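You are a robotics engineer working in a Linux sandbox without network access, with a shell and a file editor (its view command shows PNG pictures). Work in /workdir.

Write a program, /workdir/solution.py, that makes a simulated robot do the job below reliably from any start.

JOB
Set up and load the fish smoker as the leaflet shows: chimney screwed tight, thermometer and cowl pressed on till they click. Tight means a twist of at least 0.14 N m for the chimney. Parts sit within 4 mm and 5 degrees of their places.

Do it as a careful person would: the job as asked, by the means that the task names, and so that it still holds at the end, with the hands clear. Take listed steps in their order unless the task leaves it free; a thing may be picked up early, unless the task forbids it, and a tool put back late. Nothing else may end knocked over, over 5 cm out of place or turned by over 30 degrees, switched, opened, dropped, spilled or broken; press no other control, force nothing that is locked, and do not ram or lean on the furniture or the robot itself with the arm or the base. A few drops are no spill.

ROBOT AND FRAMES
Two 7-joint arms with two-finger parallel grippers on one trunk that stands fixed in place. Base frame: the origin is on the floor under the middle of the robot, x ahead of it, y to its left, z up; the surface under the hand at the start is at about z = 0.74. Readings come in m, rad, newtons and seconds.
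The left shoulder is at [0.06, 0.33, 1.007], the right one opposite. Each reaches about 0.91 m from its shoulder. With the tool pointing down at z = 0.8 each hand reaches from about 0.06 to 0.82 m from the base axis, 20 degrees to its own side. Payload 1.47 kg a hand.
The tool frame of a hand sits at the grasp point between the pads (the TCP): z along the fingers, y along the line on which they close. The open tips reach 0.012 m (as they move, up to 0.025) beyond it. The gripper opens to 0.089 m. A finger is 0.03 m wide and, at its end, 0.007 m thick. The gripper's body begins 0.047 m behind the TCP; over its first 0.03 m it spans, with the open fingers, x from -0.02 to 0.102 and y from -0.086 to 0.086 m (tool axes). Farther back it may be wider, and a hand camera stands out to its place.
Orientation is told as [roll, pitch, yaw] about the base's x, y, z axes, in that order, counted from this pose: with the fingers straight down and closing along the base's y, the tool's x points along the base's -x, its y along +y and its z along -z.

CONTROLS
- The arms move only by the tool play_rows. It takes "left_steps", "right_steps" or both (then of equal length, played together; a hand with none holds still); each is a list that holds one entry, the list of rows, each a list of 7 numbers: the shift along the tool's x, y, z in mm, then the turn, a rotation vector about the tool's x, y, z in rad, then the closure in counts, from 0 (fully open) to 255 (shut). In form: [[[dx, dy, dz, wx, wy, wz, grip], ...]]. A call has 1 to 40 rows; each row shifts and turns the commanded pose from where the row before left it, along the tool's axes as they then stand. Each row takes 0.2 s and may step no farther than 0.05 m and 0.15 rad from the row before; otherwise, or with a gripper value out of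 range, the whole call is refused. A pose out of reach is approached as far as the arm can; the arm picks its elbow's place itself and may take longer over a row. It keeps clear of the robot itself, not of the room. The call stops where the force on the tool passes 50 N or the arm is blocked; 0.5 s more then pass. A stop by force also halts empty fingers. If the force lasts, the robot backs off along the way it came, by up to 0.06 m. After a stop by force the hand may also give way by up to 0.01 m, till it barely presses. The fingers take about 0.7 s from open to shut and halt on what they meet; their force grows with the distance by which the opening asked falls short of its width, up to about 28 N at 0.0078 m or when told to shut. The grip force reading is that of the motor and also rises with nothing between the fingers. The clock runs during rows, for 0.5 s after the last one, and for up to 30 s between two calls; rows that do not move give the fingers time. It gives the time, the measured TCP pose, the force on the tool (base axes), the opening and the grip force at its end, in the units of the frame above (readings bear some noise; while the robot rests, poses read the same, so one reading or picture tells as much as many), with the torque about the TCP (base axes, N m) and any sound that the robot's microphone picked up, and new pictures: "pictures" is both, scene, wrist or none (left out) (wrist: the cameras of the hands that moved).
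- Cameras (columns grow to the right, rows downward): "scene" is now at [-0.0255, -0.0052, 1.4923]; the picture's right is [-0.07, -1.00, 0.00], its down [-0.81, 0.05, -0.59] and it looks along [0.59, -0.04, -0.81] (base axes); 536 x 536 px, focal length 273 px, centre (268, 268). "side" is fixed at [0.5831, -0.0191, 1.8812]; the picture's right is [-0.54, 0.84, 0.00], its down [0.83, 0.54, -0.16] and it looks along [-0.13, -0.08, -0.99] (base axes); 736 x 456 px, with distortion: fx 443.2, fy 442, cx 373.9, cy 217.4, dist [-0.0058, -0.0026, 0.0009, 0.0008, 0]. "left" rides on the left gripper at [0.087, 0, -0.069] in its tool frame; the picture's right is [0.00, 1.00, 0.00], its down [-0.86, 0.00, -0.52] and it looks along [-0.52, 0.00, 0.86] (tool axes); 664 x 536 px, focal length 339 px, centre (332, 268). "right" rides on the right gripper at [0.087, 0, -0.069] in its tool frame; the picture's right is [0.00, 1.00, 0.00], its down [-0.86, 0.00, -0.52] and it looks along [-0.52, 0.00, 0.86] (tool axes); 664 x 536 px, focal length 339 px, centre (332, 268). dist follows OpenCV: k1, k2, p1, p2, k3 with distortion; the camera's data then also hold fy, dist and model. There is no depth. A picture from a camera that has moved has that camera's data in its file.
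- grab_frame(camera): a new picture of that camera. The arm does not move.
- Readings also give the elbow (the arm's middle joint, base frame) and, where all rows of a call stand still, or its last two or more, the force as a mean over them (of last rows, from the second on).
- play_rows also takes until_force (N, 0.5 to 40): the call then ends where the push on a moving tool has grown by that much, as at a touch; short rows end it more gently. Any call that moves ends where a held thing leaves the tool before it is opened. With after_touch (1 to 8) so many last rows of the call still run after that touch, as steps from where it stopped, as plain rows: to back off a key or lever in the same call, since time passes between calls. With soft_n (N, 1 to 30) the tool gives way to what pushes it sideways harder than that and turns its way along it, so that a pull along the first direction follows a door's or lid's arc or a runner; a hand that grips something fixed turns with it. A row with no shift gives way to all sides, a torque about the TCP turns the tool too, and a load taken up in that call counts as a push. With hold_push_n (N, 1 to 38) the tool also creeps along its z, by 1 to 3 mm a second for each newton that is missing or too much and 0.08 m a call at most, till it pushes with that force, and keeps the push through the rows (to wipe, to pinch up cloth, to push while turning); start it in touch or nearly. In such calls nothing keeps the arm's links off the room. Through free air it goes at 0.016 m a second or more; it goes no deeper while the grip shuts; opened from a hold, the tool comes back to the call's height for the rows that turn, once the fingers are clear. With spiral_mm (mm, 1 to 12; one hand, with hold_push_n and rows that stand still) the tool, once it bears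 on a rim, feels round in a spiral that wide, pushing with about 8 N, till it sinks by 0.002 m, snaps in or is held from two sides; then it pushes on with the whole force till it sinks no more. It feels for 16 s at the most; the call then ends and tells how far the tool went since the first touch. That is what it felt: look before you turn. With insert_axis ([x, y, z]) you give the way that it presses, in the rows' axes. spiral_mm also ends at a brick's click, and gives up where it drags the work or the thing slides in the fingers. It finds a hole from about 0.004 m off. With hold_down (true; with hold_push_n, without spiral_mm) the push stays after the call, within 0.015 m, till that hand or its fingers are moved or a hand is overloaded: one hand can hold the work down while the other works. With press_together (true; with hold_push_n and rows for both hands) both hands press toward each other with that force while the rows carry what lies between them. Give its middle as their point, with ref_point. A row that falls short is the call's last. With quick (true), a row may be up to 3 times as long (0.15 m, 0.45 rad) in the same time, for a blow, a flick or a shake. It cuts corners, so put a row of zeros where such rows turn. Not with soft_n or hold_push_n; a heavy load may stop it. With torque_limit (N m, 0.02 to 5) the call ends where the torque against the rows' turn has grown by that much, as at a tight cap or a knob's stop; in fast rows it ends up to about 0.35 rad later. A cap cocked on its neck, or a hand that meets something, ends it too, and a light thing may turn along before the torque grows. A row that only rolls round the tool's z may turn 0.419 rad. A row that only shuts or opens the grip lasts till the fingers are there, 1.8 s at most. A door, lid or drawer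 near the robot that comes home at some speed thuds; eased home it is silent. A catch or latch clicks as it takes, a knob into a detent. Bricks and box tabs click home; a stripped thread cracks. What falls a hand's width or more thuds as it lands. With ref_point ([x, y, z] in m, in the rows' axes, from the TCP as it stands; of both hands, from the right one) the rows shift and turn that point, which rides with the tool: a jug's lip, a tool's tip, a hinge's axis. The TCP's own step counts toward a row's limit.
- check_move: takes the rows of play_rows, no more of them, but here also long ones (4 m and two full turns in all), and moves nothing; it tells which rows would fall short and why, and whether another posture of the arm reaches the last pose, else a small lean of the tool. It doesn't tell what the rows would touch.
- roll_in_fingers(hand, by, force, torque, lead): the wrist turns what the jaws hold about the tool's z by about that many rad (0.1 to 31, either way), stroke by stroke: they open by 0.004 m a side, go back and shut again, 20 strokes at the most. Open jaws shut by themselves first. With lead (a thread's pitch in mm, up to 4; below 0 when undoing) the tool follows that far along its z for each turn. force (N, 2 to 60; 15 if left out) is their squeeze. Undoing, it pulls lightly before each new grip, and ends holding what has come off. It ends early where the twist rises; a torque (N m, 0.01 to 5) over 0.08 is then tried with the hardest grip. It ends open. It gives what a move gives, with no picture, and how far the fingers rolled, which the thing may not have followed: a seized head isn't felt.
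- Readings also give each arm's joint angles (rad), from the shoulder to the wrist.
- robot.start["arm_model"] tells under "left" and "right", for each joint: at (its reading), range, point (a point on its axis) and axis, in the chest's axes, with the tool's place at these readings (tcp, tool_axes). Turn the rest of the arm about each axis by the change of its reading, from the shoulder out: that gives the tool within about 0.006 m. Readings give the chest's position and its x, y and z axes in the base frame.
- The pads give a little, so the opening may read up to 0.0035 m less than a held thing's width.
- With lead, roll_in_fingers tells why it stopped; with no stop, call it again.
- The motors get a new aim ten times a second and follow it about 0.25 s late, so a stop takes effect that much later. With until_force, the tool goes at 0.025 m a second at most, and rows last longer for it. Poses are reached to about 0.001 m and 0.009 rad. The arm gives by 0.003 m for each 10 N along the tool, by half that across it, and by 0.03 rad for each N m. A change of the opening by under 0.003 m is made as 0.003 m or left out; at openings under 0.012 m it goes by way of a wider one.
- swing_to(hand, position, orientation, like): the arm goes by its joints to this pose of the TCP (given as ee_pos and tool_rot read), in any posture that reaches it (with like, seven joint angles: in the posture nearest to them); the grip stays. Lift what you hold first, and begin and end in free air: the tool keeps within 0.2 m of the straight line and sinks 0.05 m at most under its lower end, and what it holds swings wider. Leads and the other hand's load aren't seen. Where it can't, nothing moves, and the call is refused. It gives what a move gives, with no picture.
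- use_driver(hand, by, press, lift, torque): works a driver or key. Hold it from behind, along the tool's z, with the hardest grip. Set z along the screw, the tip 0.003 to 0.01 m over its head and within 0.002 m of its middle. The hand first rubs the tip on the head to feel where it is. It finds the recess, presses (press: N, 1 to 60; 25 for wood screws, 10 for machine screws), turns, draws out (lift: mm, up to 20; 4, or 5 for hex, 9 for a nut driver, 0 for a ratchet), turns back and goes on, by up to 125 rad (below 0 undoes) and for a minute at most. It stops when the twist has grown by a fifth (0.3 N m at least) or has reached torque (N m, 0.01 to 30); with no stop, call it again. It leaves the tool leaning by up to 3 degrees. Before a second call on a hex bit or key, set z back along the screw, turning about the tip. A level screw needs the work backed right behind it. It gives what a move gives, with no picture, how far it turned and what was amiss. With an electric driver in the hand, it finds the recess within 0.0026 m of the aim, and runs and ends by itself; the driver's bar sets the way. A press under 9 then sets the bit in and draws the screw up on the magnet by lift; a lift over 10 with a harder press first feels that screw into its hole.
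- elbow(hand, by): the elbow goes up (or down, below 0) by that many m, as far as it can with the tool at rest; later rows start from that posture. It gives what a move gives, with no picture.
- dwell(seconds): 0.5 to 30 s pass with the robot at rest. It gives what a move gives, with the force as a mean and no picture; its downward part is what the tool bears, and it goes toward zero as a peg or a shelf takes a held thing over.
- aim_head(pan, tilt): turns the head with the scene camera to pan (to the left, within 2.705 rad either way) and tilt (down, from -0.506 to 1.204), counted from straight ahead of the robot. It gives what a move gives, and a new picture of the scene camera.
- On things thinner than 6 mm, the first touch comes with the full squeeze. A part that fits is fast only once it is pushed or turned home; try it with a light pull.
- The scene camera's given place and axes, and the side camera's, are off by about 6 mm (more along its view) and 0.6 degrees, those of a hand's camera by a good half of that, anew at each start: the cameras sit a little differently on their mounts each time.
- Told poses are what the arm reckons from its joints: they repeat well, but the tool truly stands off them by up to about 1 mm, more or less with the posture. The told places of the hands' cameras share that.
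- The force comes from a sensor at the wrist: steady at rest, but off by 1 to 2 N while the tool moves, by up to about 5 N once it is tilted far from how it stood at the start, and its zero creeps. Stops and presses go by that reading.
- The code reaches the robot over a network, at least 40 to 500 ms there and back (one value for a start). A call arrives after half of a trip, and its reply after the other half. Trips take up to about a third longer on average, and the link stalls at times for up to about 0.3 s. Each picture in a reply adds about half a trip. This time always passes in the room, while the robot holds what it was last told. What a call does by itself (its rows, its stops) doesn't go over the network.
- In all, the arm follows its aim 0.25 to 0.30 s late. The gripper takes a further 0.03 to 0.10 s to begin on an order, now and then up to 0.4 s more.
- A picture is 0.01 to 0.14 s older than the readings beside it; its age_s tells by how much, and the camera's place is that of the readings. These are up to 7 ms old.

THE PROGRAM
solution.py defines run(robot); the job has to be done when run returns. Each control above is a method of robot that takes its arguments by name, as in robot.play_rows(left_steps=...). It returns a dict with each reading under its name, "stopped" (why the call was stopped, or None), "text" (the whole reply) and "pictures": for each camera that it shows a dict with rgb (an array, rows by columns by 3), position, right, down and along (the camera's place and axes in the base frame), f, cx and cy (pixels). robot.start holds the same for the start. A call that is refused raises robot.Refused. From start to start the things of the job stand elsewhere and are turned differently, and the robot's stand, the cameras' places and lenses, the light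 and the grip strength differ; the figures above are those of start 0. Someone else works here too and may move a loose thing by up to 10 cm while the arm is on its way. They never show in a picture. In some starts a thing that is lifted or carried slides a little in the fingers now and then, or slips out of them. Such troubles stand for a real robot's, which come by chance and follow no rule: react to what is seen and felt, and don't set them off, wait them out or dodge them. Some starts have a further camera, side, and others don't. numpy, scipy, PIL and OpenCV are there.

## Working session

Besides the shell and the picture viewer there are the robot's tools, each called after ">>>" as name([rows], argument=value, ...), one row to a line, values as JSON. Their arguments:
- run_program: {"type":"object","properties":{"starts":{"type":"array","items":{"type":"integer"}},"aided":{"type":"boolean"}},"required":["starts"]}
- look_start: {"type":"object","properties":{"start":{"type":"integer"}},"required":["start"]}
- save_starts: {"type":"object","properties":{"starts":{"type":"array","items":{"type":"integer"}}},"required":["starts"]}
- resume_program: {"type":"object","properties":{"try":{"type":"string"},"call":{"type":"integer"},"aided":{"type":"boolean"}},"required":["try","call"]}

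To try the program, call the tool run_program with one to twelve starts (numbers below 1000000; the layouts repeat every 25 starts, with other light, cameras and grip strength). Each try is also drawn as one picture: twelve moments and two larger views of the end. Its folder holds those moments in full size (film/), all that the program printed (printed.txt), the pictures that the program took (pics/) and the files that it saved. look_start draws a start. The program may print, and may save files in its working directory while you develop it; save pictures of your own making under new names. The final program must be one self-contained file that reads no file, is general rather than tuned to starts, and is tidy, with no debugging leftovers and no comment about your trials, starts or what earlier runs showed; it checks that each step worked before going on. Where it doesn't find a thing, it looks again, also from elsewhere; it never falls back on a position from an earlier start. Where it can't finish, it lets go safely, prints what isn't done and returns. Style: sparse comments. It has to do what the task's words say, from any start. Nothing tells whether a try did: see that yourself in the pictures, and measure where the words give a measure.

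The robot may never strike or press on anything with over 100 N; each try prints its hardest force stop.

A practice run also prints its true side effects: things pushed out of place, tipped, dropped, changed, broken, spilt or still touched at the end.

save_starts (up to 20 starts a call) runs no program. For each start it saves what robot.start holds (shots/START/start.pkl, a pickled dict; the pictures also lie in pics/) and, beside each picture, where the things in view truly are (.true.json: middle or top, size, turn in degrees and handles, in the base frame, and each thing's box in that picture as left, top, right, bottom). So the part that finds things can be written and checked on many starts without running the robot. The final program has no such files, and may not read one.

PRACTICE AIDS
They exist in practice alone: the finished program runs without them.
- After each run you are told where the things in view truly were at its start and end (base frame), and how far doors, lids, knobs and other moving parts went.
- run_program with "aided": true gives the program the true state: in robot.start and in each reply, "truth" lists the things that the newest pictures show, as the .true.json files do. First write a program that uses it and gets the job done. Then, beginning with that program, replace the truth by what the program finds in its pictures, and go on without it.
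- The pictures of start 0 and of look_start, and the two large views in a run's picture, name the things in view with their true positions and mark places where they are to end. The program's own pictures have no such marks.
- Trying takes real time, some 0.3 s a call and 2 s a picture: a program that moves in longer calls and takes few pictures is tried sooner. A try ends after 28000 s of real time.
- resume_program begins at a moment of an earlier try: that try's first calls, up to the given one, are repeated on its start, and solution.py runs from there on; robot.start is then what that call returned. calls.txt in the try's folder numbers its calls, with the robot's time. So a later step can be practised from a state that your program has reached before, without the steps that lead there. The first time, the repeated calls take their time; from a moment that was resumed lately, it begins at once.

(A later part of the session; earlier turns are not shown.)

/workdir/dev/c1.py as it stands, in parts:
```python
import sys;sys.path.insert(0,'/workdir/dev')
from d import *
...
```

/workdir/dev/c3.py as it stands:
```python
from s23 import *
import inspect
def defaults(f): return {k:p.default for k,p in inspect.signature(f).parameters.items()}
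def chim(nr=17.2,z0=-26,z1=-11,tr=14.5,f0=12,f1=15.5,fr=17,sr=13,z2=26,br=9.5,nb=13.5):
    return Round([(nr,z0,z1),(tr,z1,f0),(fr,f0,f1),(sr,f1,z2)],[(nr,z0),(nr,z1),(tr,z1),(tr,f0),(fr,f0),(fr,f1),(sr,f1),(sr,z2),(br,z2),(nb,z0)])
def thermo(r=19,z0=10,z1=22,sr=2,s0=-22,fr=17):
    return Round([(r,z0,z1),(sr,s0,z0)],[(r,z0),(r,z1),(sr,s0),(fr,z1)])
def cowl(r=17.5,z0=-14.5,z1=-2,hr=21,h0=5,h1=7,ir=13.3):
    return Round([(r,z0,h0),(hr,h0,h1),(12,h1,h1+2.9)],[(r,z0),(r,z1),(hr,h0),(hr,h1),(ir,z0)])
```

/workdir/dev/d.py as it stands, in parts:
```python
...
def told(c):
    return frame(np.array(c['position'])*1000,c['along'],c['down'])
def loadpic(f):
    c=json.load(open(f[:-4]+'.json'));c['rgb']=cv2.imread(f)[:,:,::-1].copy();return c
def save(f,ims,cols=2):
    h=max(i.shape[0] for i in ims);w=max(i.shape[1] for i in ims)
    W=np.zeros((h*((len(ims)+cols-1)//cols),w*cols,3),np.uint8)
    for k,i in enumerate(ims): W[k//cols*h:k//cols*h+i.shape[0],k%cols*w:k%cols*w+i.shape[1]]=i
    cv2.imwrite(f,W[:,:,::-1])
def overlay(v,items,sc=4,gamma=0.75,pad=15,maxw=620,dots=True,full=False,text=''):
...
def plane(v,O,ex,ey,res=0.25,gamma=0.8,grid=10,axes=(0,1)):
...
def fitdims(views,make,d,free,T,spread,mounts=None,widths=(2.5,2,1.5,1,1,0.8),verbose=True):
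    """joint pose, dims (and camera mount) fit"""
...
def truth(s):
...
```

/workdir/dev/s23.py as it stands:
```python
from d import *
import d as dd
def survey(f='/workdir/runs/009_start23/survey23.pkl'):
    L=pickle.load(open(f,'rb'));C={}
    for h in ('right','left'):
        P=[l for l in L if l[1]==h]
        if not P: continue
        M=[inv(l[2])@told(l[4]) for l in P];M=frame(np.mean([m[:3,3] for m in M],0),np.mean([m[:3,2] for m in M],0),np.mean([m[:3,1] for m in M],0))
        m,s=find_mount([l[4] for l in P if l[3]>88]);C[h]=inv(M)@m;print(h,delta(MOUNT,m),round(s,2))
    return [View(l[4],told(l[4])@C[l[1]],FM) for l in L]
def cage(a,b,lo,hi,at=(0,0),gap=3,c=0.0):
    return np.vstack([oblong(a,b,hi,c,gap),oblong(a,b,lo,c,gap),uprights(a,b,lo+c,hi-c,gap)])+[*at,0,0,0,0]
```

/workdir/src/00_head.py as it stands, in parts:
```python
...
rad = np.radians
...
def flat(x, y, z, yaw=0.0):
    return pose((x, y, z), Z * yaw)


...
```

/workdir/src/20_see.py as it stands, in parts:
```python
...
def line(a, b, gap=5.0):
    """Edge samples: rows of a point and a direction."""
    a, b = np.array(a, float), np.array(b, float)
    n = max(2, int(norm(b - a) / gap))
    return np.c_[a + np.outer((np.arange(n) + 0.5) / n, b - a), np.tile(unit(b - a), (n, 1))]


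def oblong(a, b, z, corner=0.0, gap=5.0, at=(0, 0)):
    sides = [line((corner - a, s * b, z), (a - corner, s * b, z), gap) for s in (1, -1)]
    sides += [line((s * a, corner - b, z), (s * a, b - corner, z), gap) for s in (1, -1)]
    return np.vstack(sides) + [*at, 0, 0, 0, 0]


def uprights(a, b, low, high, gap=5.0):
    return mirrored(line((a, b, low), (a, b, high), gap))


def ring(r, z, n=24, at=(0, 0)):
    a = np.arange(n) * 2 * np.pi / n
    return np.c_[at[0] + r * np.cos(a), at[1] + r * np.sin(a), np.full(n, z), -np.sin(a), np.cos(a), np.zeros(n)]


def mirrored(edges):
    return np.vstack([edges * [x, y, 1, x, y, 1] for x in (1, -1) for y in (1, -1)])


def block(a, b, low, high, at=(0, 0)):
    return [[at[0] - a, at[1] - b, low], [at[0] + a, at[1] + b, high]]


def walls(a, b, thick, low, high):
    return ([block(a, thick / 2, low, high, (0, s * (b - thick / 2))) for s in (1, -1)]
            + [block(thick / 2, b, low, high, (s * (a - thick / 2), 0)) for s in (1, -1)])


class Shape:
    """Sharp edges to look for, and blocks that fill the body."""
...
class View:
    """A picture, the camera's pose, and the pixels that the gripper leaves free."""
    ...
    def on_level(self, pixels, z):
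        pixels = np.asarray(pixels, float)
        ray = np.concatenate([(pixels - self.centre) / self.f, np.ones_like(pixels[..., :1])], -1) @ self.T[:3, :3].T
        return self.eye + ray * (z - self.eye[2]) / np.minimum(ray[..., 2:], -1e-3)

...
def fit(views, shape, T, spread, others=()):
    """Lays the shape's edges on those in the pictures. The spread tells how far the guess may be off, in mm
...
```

View /workdir/pics/a.png

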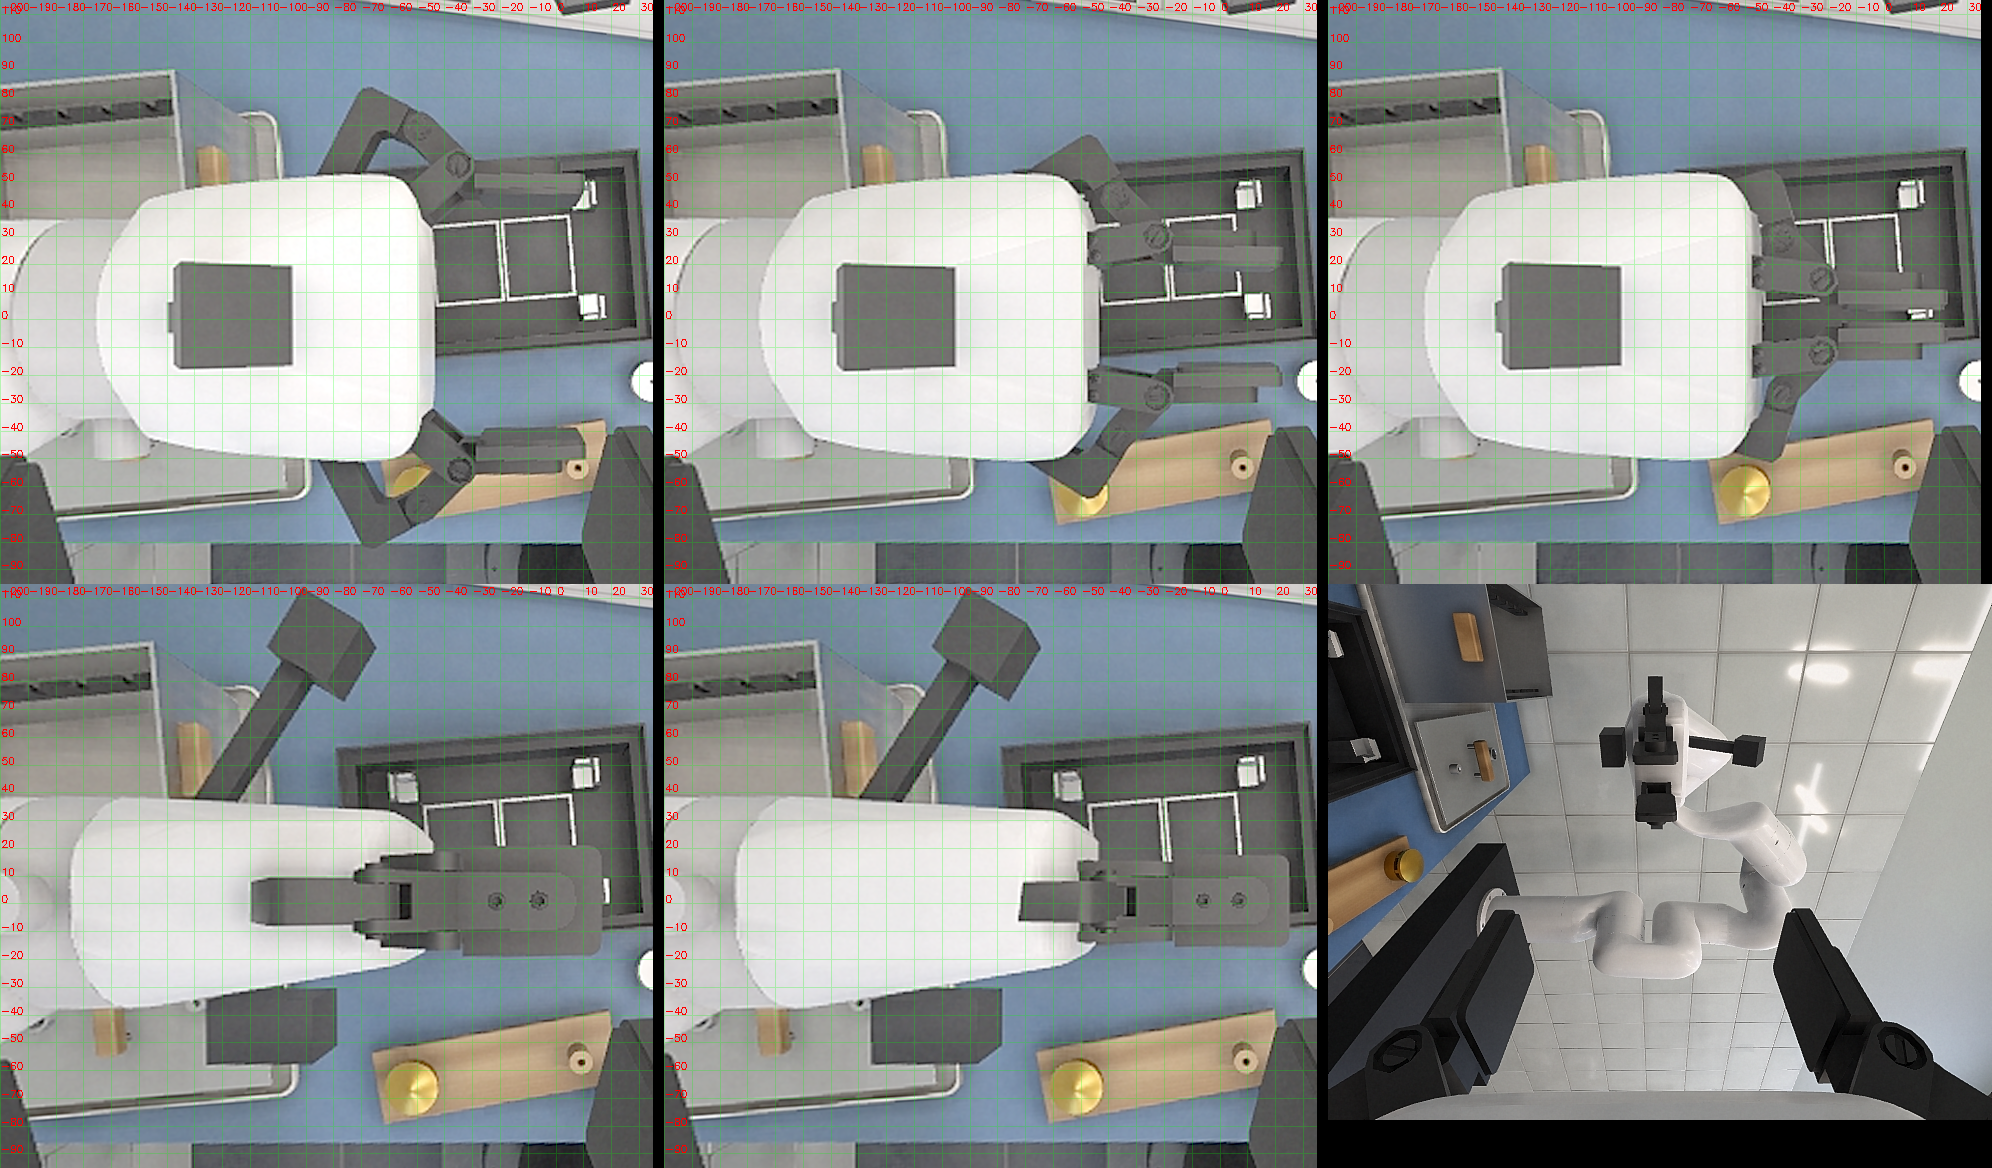

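```bash
cd /workdir && python3 - <<'E'
import sys;sys.path.insert(0,'/workdir/dev')
from d import *
ims=[]
for s in (0,1,2,4,6,7,12,13,18,19,21,24):
    t=truth(s);p=loadpic(f'/workdir/shots/{s}/pics/000_side.png');v=View(p,told(p));b=np.array(t['fire box'][0]['centre'])*1000
    p=loadpic(f'/workdir/shots/{s}/pics/000_scene.png');v=View(p,told(p))
    im=plane(v,flat(b[0],b[1],740,-np.pi/2),(-520,620),(-330,450),2.4,grid=100);cv2.putText(im,f'{s} {b[:2]}',(33,28),0,.6,(255,255,0),2);ims.append(im)
save('/workdir/pics/a.png',ims,4)
E
```

```text
(no output)
```

View /workdir/pics/a.png

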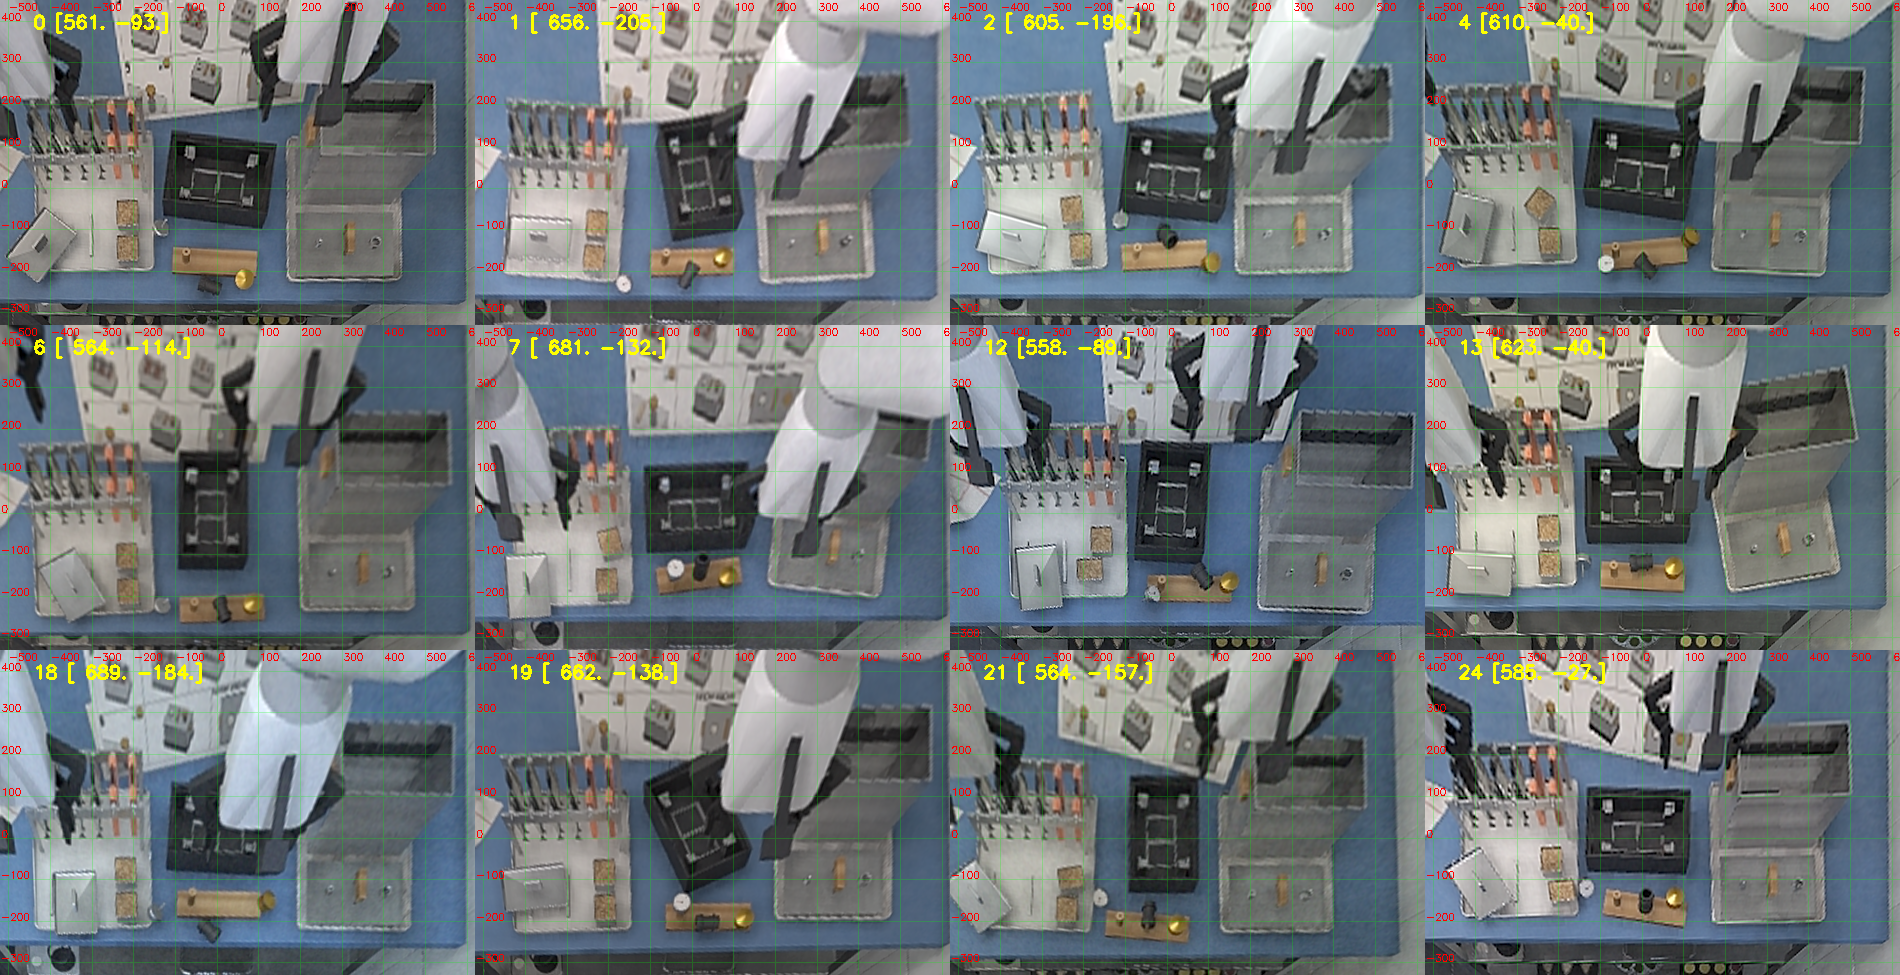

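```bash
cd /workdir
python3 - <<'E'
import sys;sys.path.insert(0,'/workdir/dev')
from c3 import *
V=survey();ims=[]
def box(a=119,b=79,h=54.7,z0=3,a0=119,b0=79,ia=108,ib=68,iz=47,px=62,py=37,pz=40,gx=81.5,gy=56.5,gz=50):
    E=[oblong(a,b,h),oblong(a0,b0,z0),oblong(ia,ib,iz),oblong(61.3,35.3,14.7),mirrored(np.vstack([line((px,py,pz),(px+12,py,pz),2),line((px,py,pz),(px,py+12,pz),2),line((gx,py,gz),(gx,gy,gz),2),line((px,gy,gz),(gx,gy,gz),2)]))]
    return Shape(E,walls(a,b,2.5,0,h)+walls(a,b,a-ia,0,iz)+[block(9.5,9.5,0,pz,(x*72,y*47)) for x in (1,-1) for y in (1,-1)])
D=defaults(box);T,d,_=fitdims(V[21:27],box,D,list(D)[3:],flat(501.3,-91.4,740,rad(-94.63)),[2,2,0,0,0,1],widths=(3,2.5,2,1.5,1.2,1,1))
ims+=[overlay(V[26],[(box(**d),T)])]
def stand(a=125,y0=58.5,y1=63.5,z1=104,z0=84,ta=140,tb=165,tz=12,ty=-85):
    E=[cage(a,(y1-y0)/2,z0,z1,(0,s*(y0+y1)/2),gap=5) for s in (1,-1)]+[oblong(ta,tb,tz,15,at=(0,ty))]
    return Shape(E,[block(a,(y1-y0)/2,z0,z1,(0,s*(y0+y1)/2)) for s in (1,-1)])
D=defaults(stand);T,d,_=fitdims(V[27:40],stand,D,list(D),flat(538.4,208.9,740,rad(-86.05)),[.3,.3,0,0,0,1],widths=(4,3,2.5,2,1.5,1.2,1,1))
ims+=[overlay(V[i],[(stand(**d),T)]) for i in (27,30)]
def cham(ha=7,hx=121,hb=30,h0=92,h1=107,ry=58.5,ry1=63.5,rz=110,rz0=89,ra=110,z0=0):
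    E=[oblong(113,73,135),oblong(110,70,135),oblong(113,73,z0),oblong(110,70,z0),uprights(113,73,0,135)]+[cage(ha,hb,h0,h1,(s*hx,0),c=2) for s in (1,-1)]
    E+=[line((-ra,s*y,z),(ra,s*y,z)) for s in (1,-1) for y,z in ((ry,rz),(ry1,rz),(ry,rz0))]
    return Shape(E,walls(113,73,3,0,135)+[block(ha,hb,h0,h1,(s*hx,0)) for s in (1,-1)]+[block(ra,(ry1-ry)/2,rz0,rz,(0,s*(ry+ry1)/2)) for s in (1,-1)])
D=defaults(cham);T,d,_=fitdims(V[13:19]+[V[9]],cham,D,[k for k in D if k!='ra'],flat(536.77,-415.28,743.8,rad(-95.19)),[1,1,0,0,0,1],widths=(4,3,2.5,2,1.5,1.2,1,1))
ims+=[overlay(V[i],[(cham(**d),T)]) for i in (15,18)]
def board(a=100,b=30,h=12,sx=-68,sr=9,sh=46,hr=2.5): return Shape([oblong(a,b,h,2),oblong(a,b,0,2),ring(sr,sh,20,(sx,0)),ring(hr,sh,10,(sx,0))],[block(a,b,0,h),block(6,6,0,sh,(sx,0))])
p=V[40].on_level([232,182],786);print(p)
D=defaults(board);T,s=fit(V[40:45],board(),flat(p[0]-9,p[1]-68,740,rad(-98)),[8,8,0,0,0,5]);print(s);T,d,_=fitdims(V[40:45]+[V[21],V[25],V[26]],board,D,list(D),T,[3,3,0,0,0,2],widths=(4,3,2.5,2,1.5,1.2,1,1))
ims+=[overlay(V[41],[(board(**d),T)])]
save('/workdir/pics/a.png',ims,3)
E
```

```text
right [-0.87  1.02 -1.06  0.03 -0.19  0.2 ] 0.85
left [ 1.85  0.29 -5.2  -0.25  0.29  0.27] 0.88
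[501.25 -91.41 740.  ] [  0.    -0.   -94.66] score 0.692 med 0.32 {'z0': -4.25, 'a0': 118.97, 'b0': 78.33, 'ia': 106.85, 'ib': 66.89, 'iz': 44.59, 'px': 62.0, 'py': 35.95, 'pz': 37.36, 'gx': 81.08, 'gy': 56.15, 'gz': 47.02}
[538.3  209.27 740.  ] [  0.     0.   -86.15] score 0.562 med 0.49 {'a': 124.55, 'y0': 58.01, 'y1': 62.81, 'z1': 103.6, 'z0': 83.87, 'ta': 139.61, 'tb': 165.01, 'tz': 12.35, 'ty': -84.95}
[ 536.73 -415.23  743.8 ] [  0.     0.   -95.22] score 0.587 med 0.39 {'ha': 7.38, 'hx': 121.03, 'hb': 29.36, 'h0': 101.97, 'h1': 101.98, 'ry': 58.04, 'ry1': 62.65, 'rz': 110.25, 'rz0': 88.85, 'z0': 0.13}
[384.49  66.61 786.  ]
0.11837190498168466
[382.59 -11.42 740.  ] [  0.    -0.   -92.58] score 0.15 med 1.3 {'a': 99.89, 'b': 29.9, 'h': 11.14, 'sx': -68.22, 'sr': 9.87, 'sh': 46.69, 'hr': 3.09}
```

View /workdir/pics/a.png

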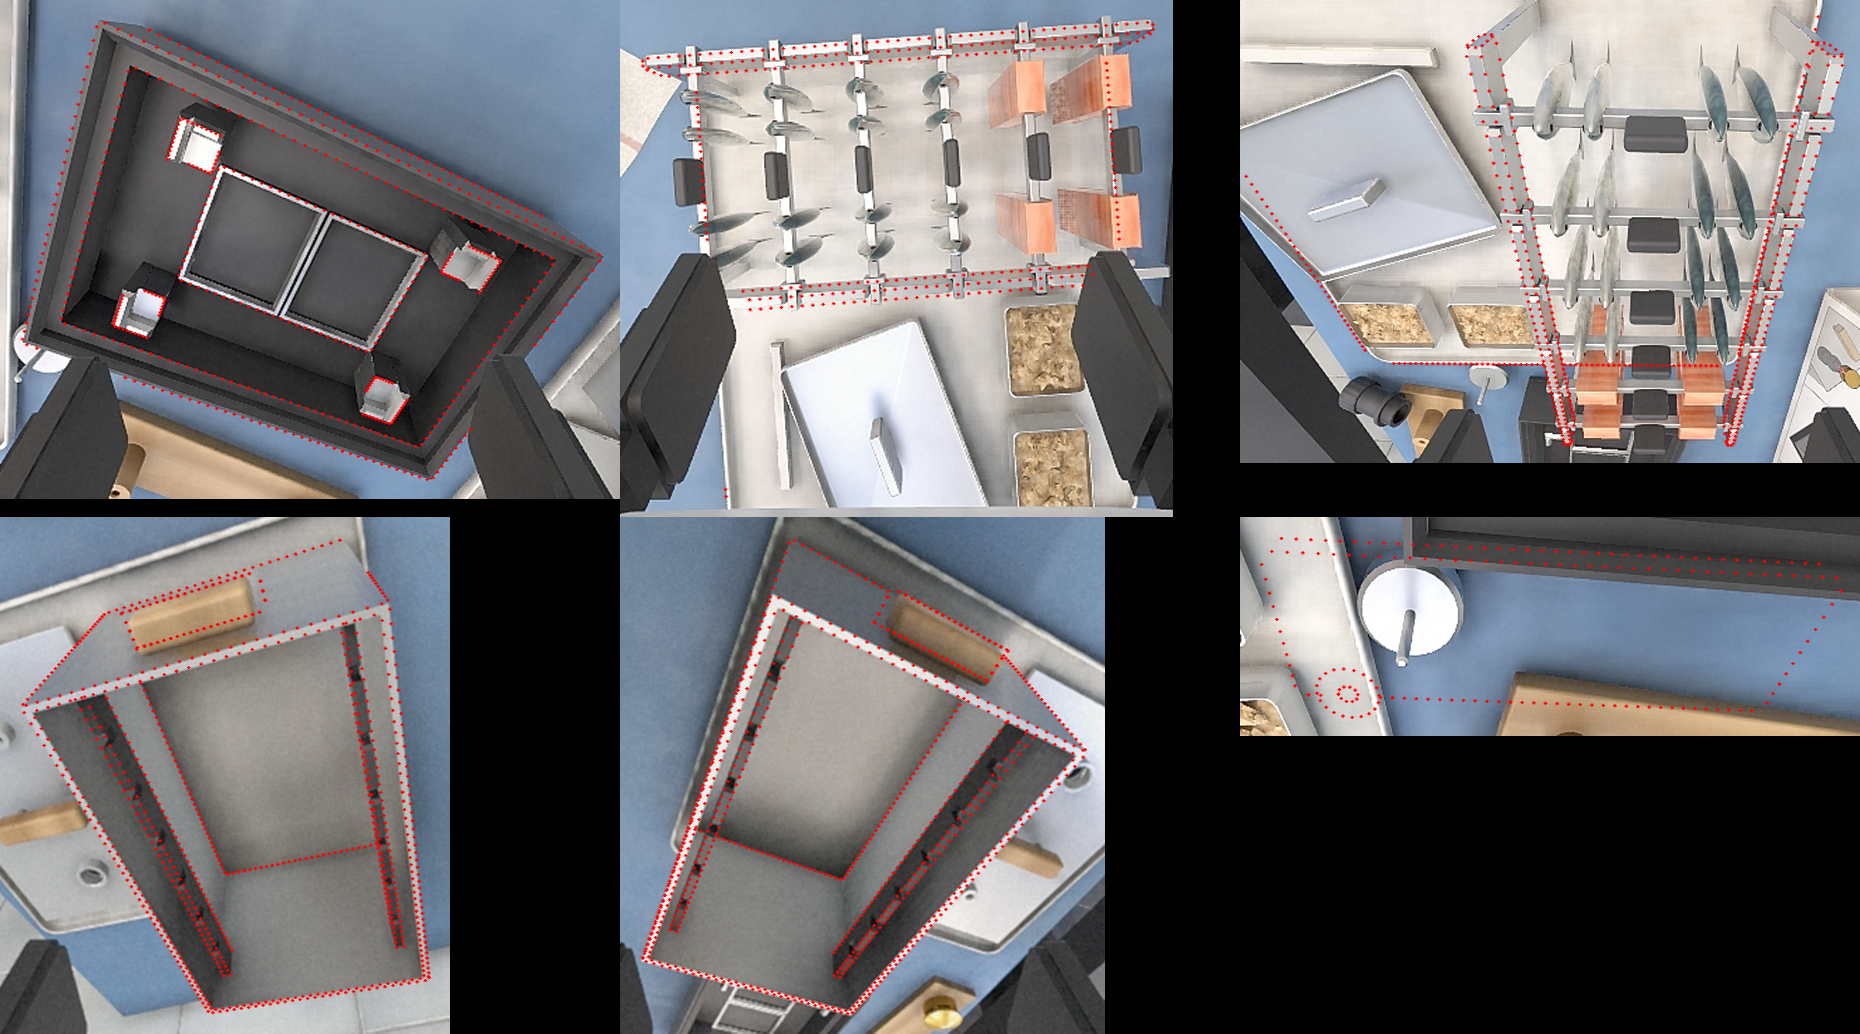

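```bash
cd /workdir; ls; wc -l src/*.py; cat src/00_head.py src/10_arm.py
```

```text
dev
pics
runs
shots
show.py
solution.py
src
start0
   79 src/00_head.py
   95 src/10_arm.py
  210 src/20_see.py
   55 src/25_search.py
   18 src/30_parts.py
  457 total
"""Sets up and loads the fish smoker. Lengths are in mm, poses are 4 x 4 matrices in the base frame."""
import itertools

import cv2
import numpy as np
from numpy.linalg import inv, norm
from scipy.spatial.transform import Rotation

X, Y, Z = np.eye(3)
DOWN = np.diag([-1.0, 1.0, -1.0])
TABLE = 740.0
rad = np.radians


class Trouble(Exception):
    """A step did not work and may be tried again."""


# ---------------------------------------------------------------- poses

def pose(p=(0, 0, 0), turn=(0, 0, 0)):
    T = np.eye(4)
    T[:3, :3] = turn if np.ndim(turn) == 2 else Rotation.from_rotvec(turn).as_matrix()
    T[:3, 3] = p
    return T


def flat(x, y, z, yaw=0.0):
    return pose((x, y, z), Z * yaw)


def apply(T, points):
    return np.asarray(points, float) @ T[:3, :3].T + T[:3, 3]


def shifted(T, by):
    return pose(by) @ T


def rotvec(R):
    return Rotation.from_matrix(R[..., :3, :3]).as_rotvec()


def unit(v):
    return np.asarray(v, float) / (norm(v, axis=-1, keepdims=True) + 1e-12)


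def angle(a, b):
    return float(np.arccos(np.clip(unit(a) @ unit(b), -1, 1)))


def wrap(a):
    return (a + np.pi) % (2 * np.pi) - np.pi


def yaw_of(T):
    return float(np.arctan2(T[1, 0], T[0, 0]))


def frame(p, z, y):
    """Pose at p with the given z axis and a y axis as near to y as can be."""
    z = unit(z)
    x = unit(np.cross(y, z))
    return pose(p, np.array([x, np.cross(z, x), z]).T)


def along(p, z):
    return frame(p, z, Y if abs(unit(z)[1]) < 0.9 else X)


def tool(p, yaw, lean=0.0):
    """Tool pose with the camera on the side that yaw points to; lean > 0 points the fingers that way."""
    return flat(*p, yaw + np.pi) @ pose(turn=Y * lean) @ pose(turn=DOWN)


def tip_reach(opening):
    """How far the finger tips stand beyond the TCP; they swing on 55 mm links."""
    return np.sqrt(55.0 ** 2 - (opening / 2 - 9.0) ** 2) - 30.0


# ---------------------------------------------------------------- arms

class Chain:
    """Kinematics of one arm, for many poses at a time."""
    HOME = np.array([0, -0.2, 0, 2.0, 0, 1.3, 0])

    def __init__(self, model, chest):
        self.at = np.array(model["at"])
        self.limits = np.array(model["range"])
        self.axes = unit(np.array(model["axis"]) @ chest[:3, :3].T)
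        self.points = apply(chest, np.array(model["point"]) * 1000)
        self.tcp = chest @ frame(np.array(model["tcp"]) * 1000, model["tool_axes"][2], model["tool_axes"][1])
        self.shoulder = self.points[0]

    def forward(self, q):
        R, t = np.tile(np.eye(3), (len(q), 1, 1)), np.zeros((len(q), 3))
        axes, points = [], []
        for a, p, d in zip(self.axes, self.points, (q - self.at).T):
            axes.append(R @ a)
            points.append(R @ p + t)
            K = np.cross(np.eye(3), a)
            R = R @ (np.eye(3) + np.sin(d)[:, None, None] * K + (1 - np.cos(d))[:, None, None] * (K @ K))
            t = points[-1] - R @ p
        return R @ self.tcp[:3, :3], R @ self.tcp[:3, 3] + t, np.stack(axes, 1), np.stack(points, 1)

    def solve(self, poses):
        """Joint angles with the elbow up, and a cost that is infinite out of reach."""
        poses = np.array(poses).reshape(-1, 4, 4)
        q = np.tile(self.HOME, (len(poses), 1))
        out = poses[:, :3, 3] - 250 * poses[:, :3, 2] - self.shoulder
        q[:, 0] = np.arctan2(out[:, 1], out[:, 0]) * self.axes[0, 2]
        R = self.forward(q)[0]
        twist = Rotation.from_matrix(R.transpose(0, 2, 1) @ poses[:, :3, :3]).as_quat()
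        q[:, 6] = wrap(2 * np.arctan2(twist[:, 2], twist[:, 3])) * np.sign(self.axes[6] @ self.tcp[:3, 2])
        free = [0, 1, 3, 4, 5, 6]
        for _ in range(30):
            R, p, axes, points = self.forward(q)
            miss = np.c_[(poses[:, :3, 3] - p) / 300, rotvec(poses[:, :3, :3] @ R.transpose(0, 2, 1))]
            J = np.concatenate([np.cross(axes, p[:, None] - points) / 300, axes], 2)[:, free]
            step = np.linalg.solve(J @ J.transpose(0, 2, 1) + 1e-3 * np.eye(6), J @ miss[..., None])[..., 0]
            q[:, free] += step * np.minimum(1, 0.4 / (norm(step, axis=1, keepdims=True) + 1e-9))
            q[:, 3] = np.maximum(q[:, 3], 0.5)
        q[:, 6] = wrap(q[:, 6])
        room = np.minimum(q - self.limits[:, 0], self.limits[:, 1] - q).min(1)
        cost = (3 * np.maximum(1.15 - q[:, 3], 0) + 3 * np.maximum(0.8 - room, 0)
                + 3 * np.maximum(0.55 - q[:, 5], 0) + 0.5 * np.maximum(np.abs(q[:, 4]) - 0.9, 0))
        bad = (norm(miss, axis=1) > 0.003) | (q[:, 3] < 0.68) | (room < 0.25) | (q[:, 5] < 0.2)
        return q, np.where(bad, np.inf, cost)


class Hand:
    def __init__(self, rig, name, model, chest):
        self.rig, self.robot, self.name = rig, rig.robot, name
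        self.chain = Chain(model, chest)
        self.side = 1 if name == "left" else -1
        self.grip = 0

    def read(self, what):
        return np.array(self.rig.state[f"{self.name}_{what}"])

    @property
    def pose(self):
        return pose(self.read("ee_pos") * 1000, Rotation.from_euler("xyz", self.read("tool_rot")).as_matrix() @ DOWN)

    @property
    def opening(self):
        return float(self.read("opening")) * 1000

    def rows(self, goals, step=40.0, spin=0.14):
        rows, T = [], self.pose
        for goal in goals:
            way, turn = goal[:3, 3] - T[:3, 3], rotvec(inv(T) @ goal)
            n = int(max(1, np.ceil(norm(way) / step), np.ceil(norm(turn) / spin)))
            for i in range(n):
                R = (T @ pose(turn=turn * i / n))[:3, :3]
                rows.append([*map(float, R.T @ way / n), *map(float, turn / n), self.grip])
            T = goal
        return rows

    def still(self, n):
        return [[0, 0, 0, 0, 0, 0, self.grip] for _ in range(n)]

    def play(self, rows, **how):
        for i in range(0, len(rows), 40):
            state = self.rig.note(self.robot.play_rows(**{self.name + "_steps": [rows[i:i + 40]]}, **how))
            if state["stopped"]:
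                return state["stopped"]

    def swing(self, T):
        q, cost = self.chain.solve(T)
        self.rig.note(self.robot.swing_to(
            hand=self.name, position=(T[:3, 3] / 1000).tolist(), like=q[0].tolist(),
            orientation=Rotation.from_matrix(T[:3, :3] @ DOWN).as_euler("xyz").tolist()))
```

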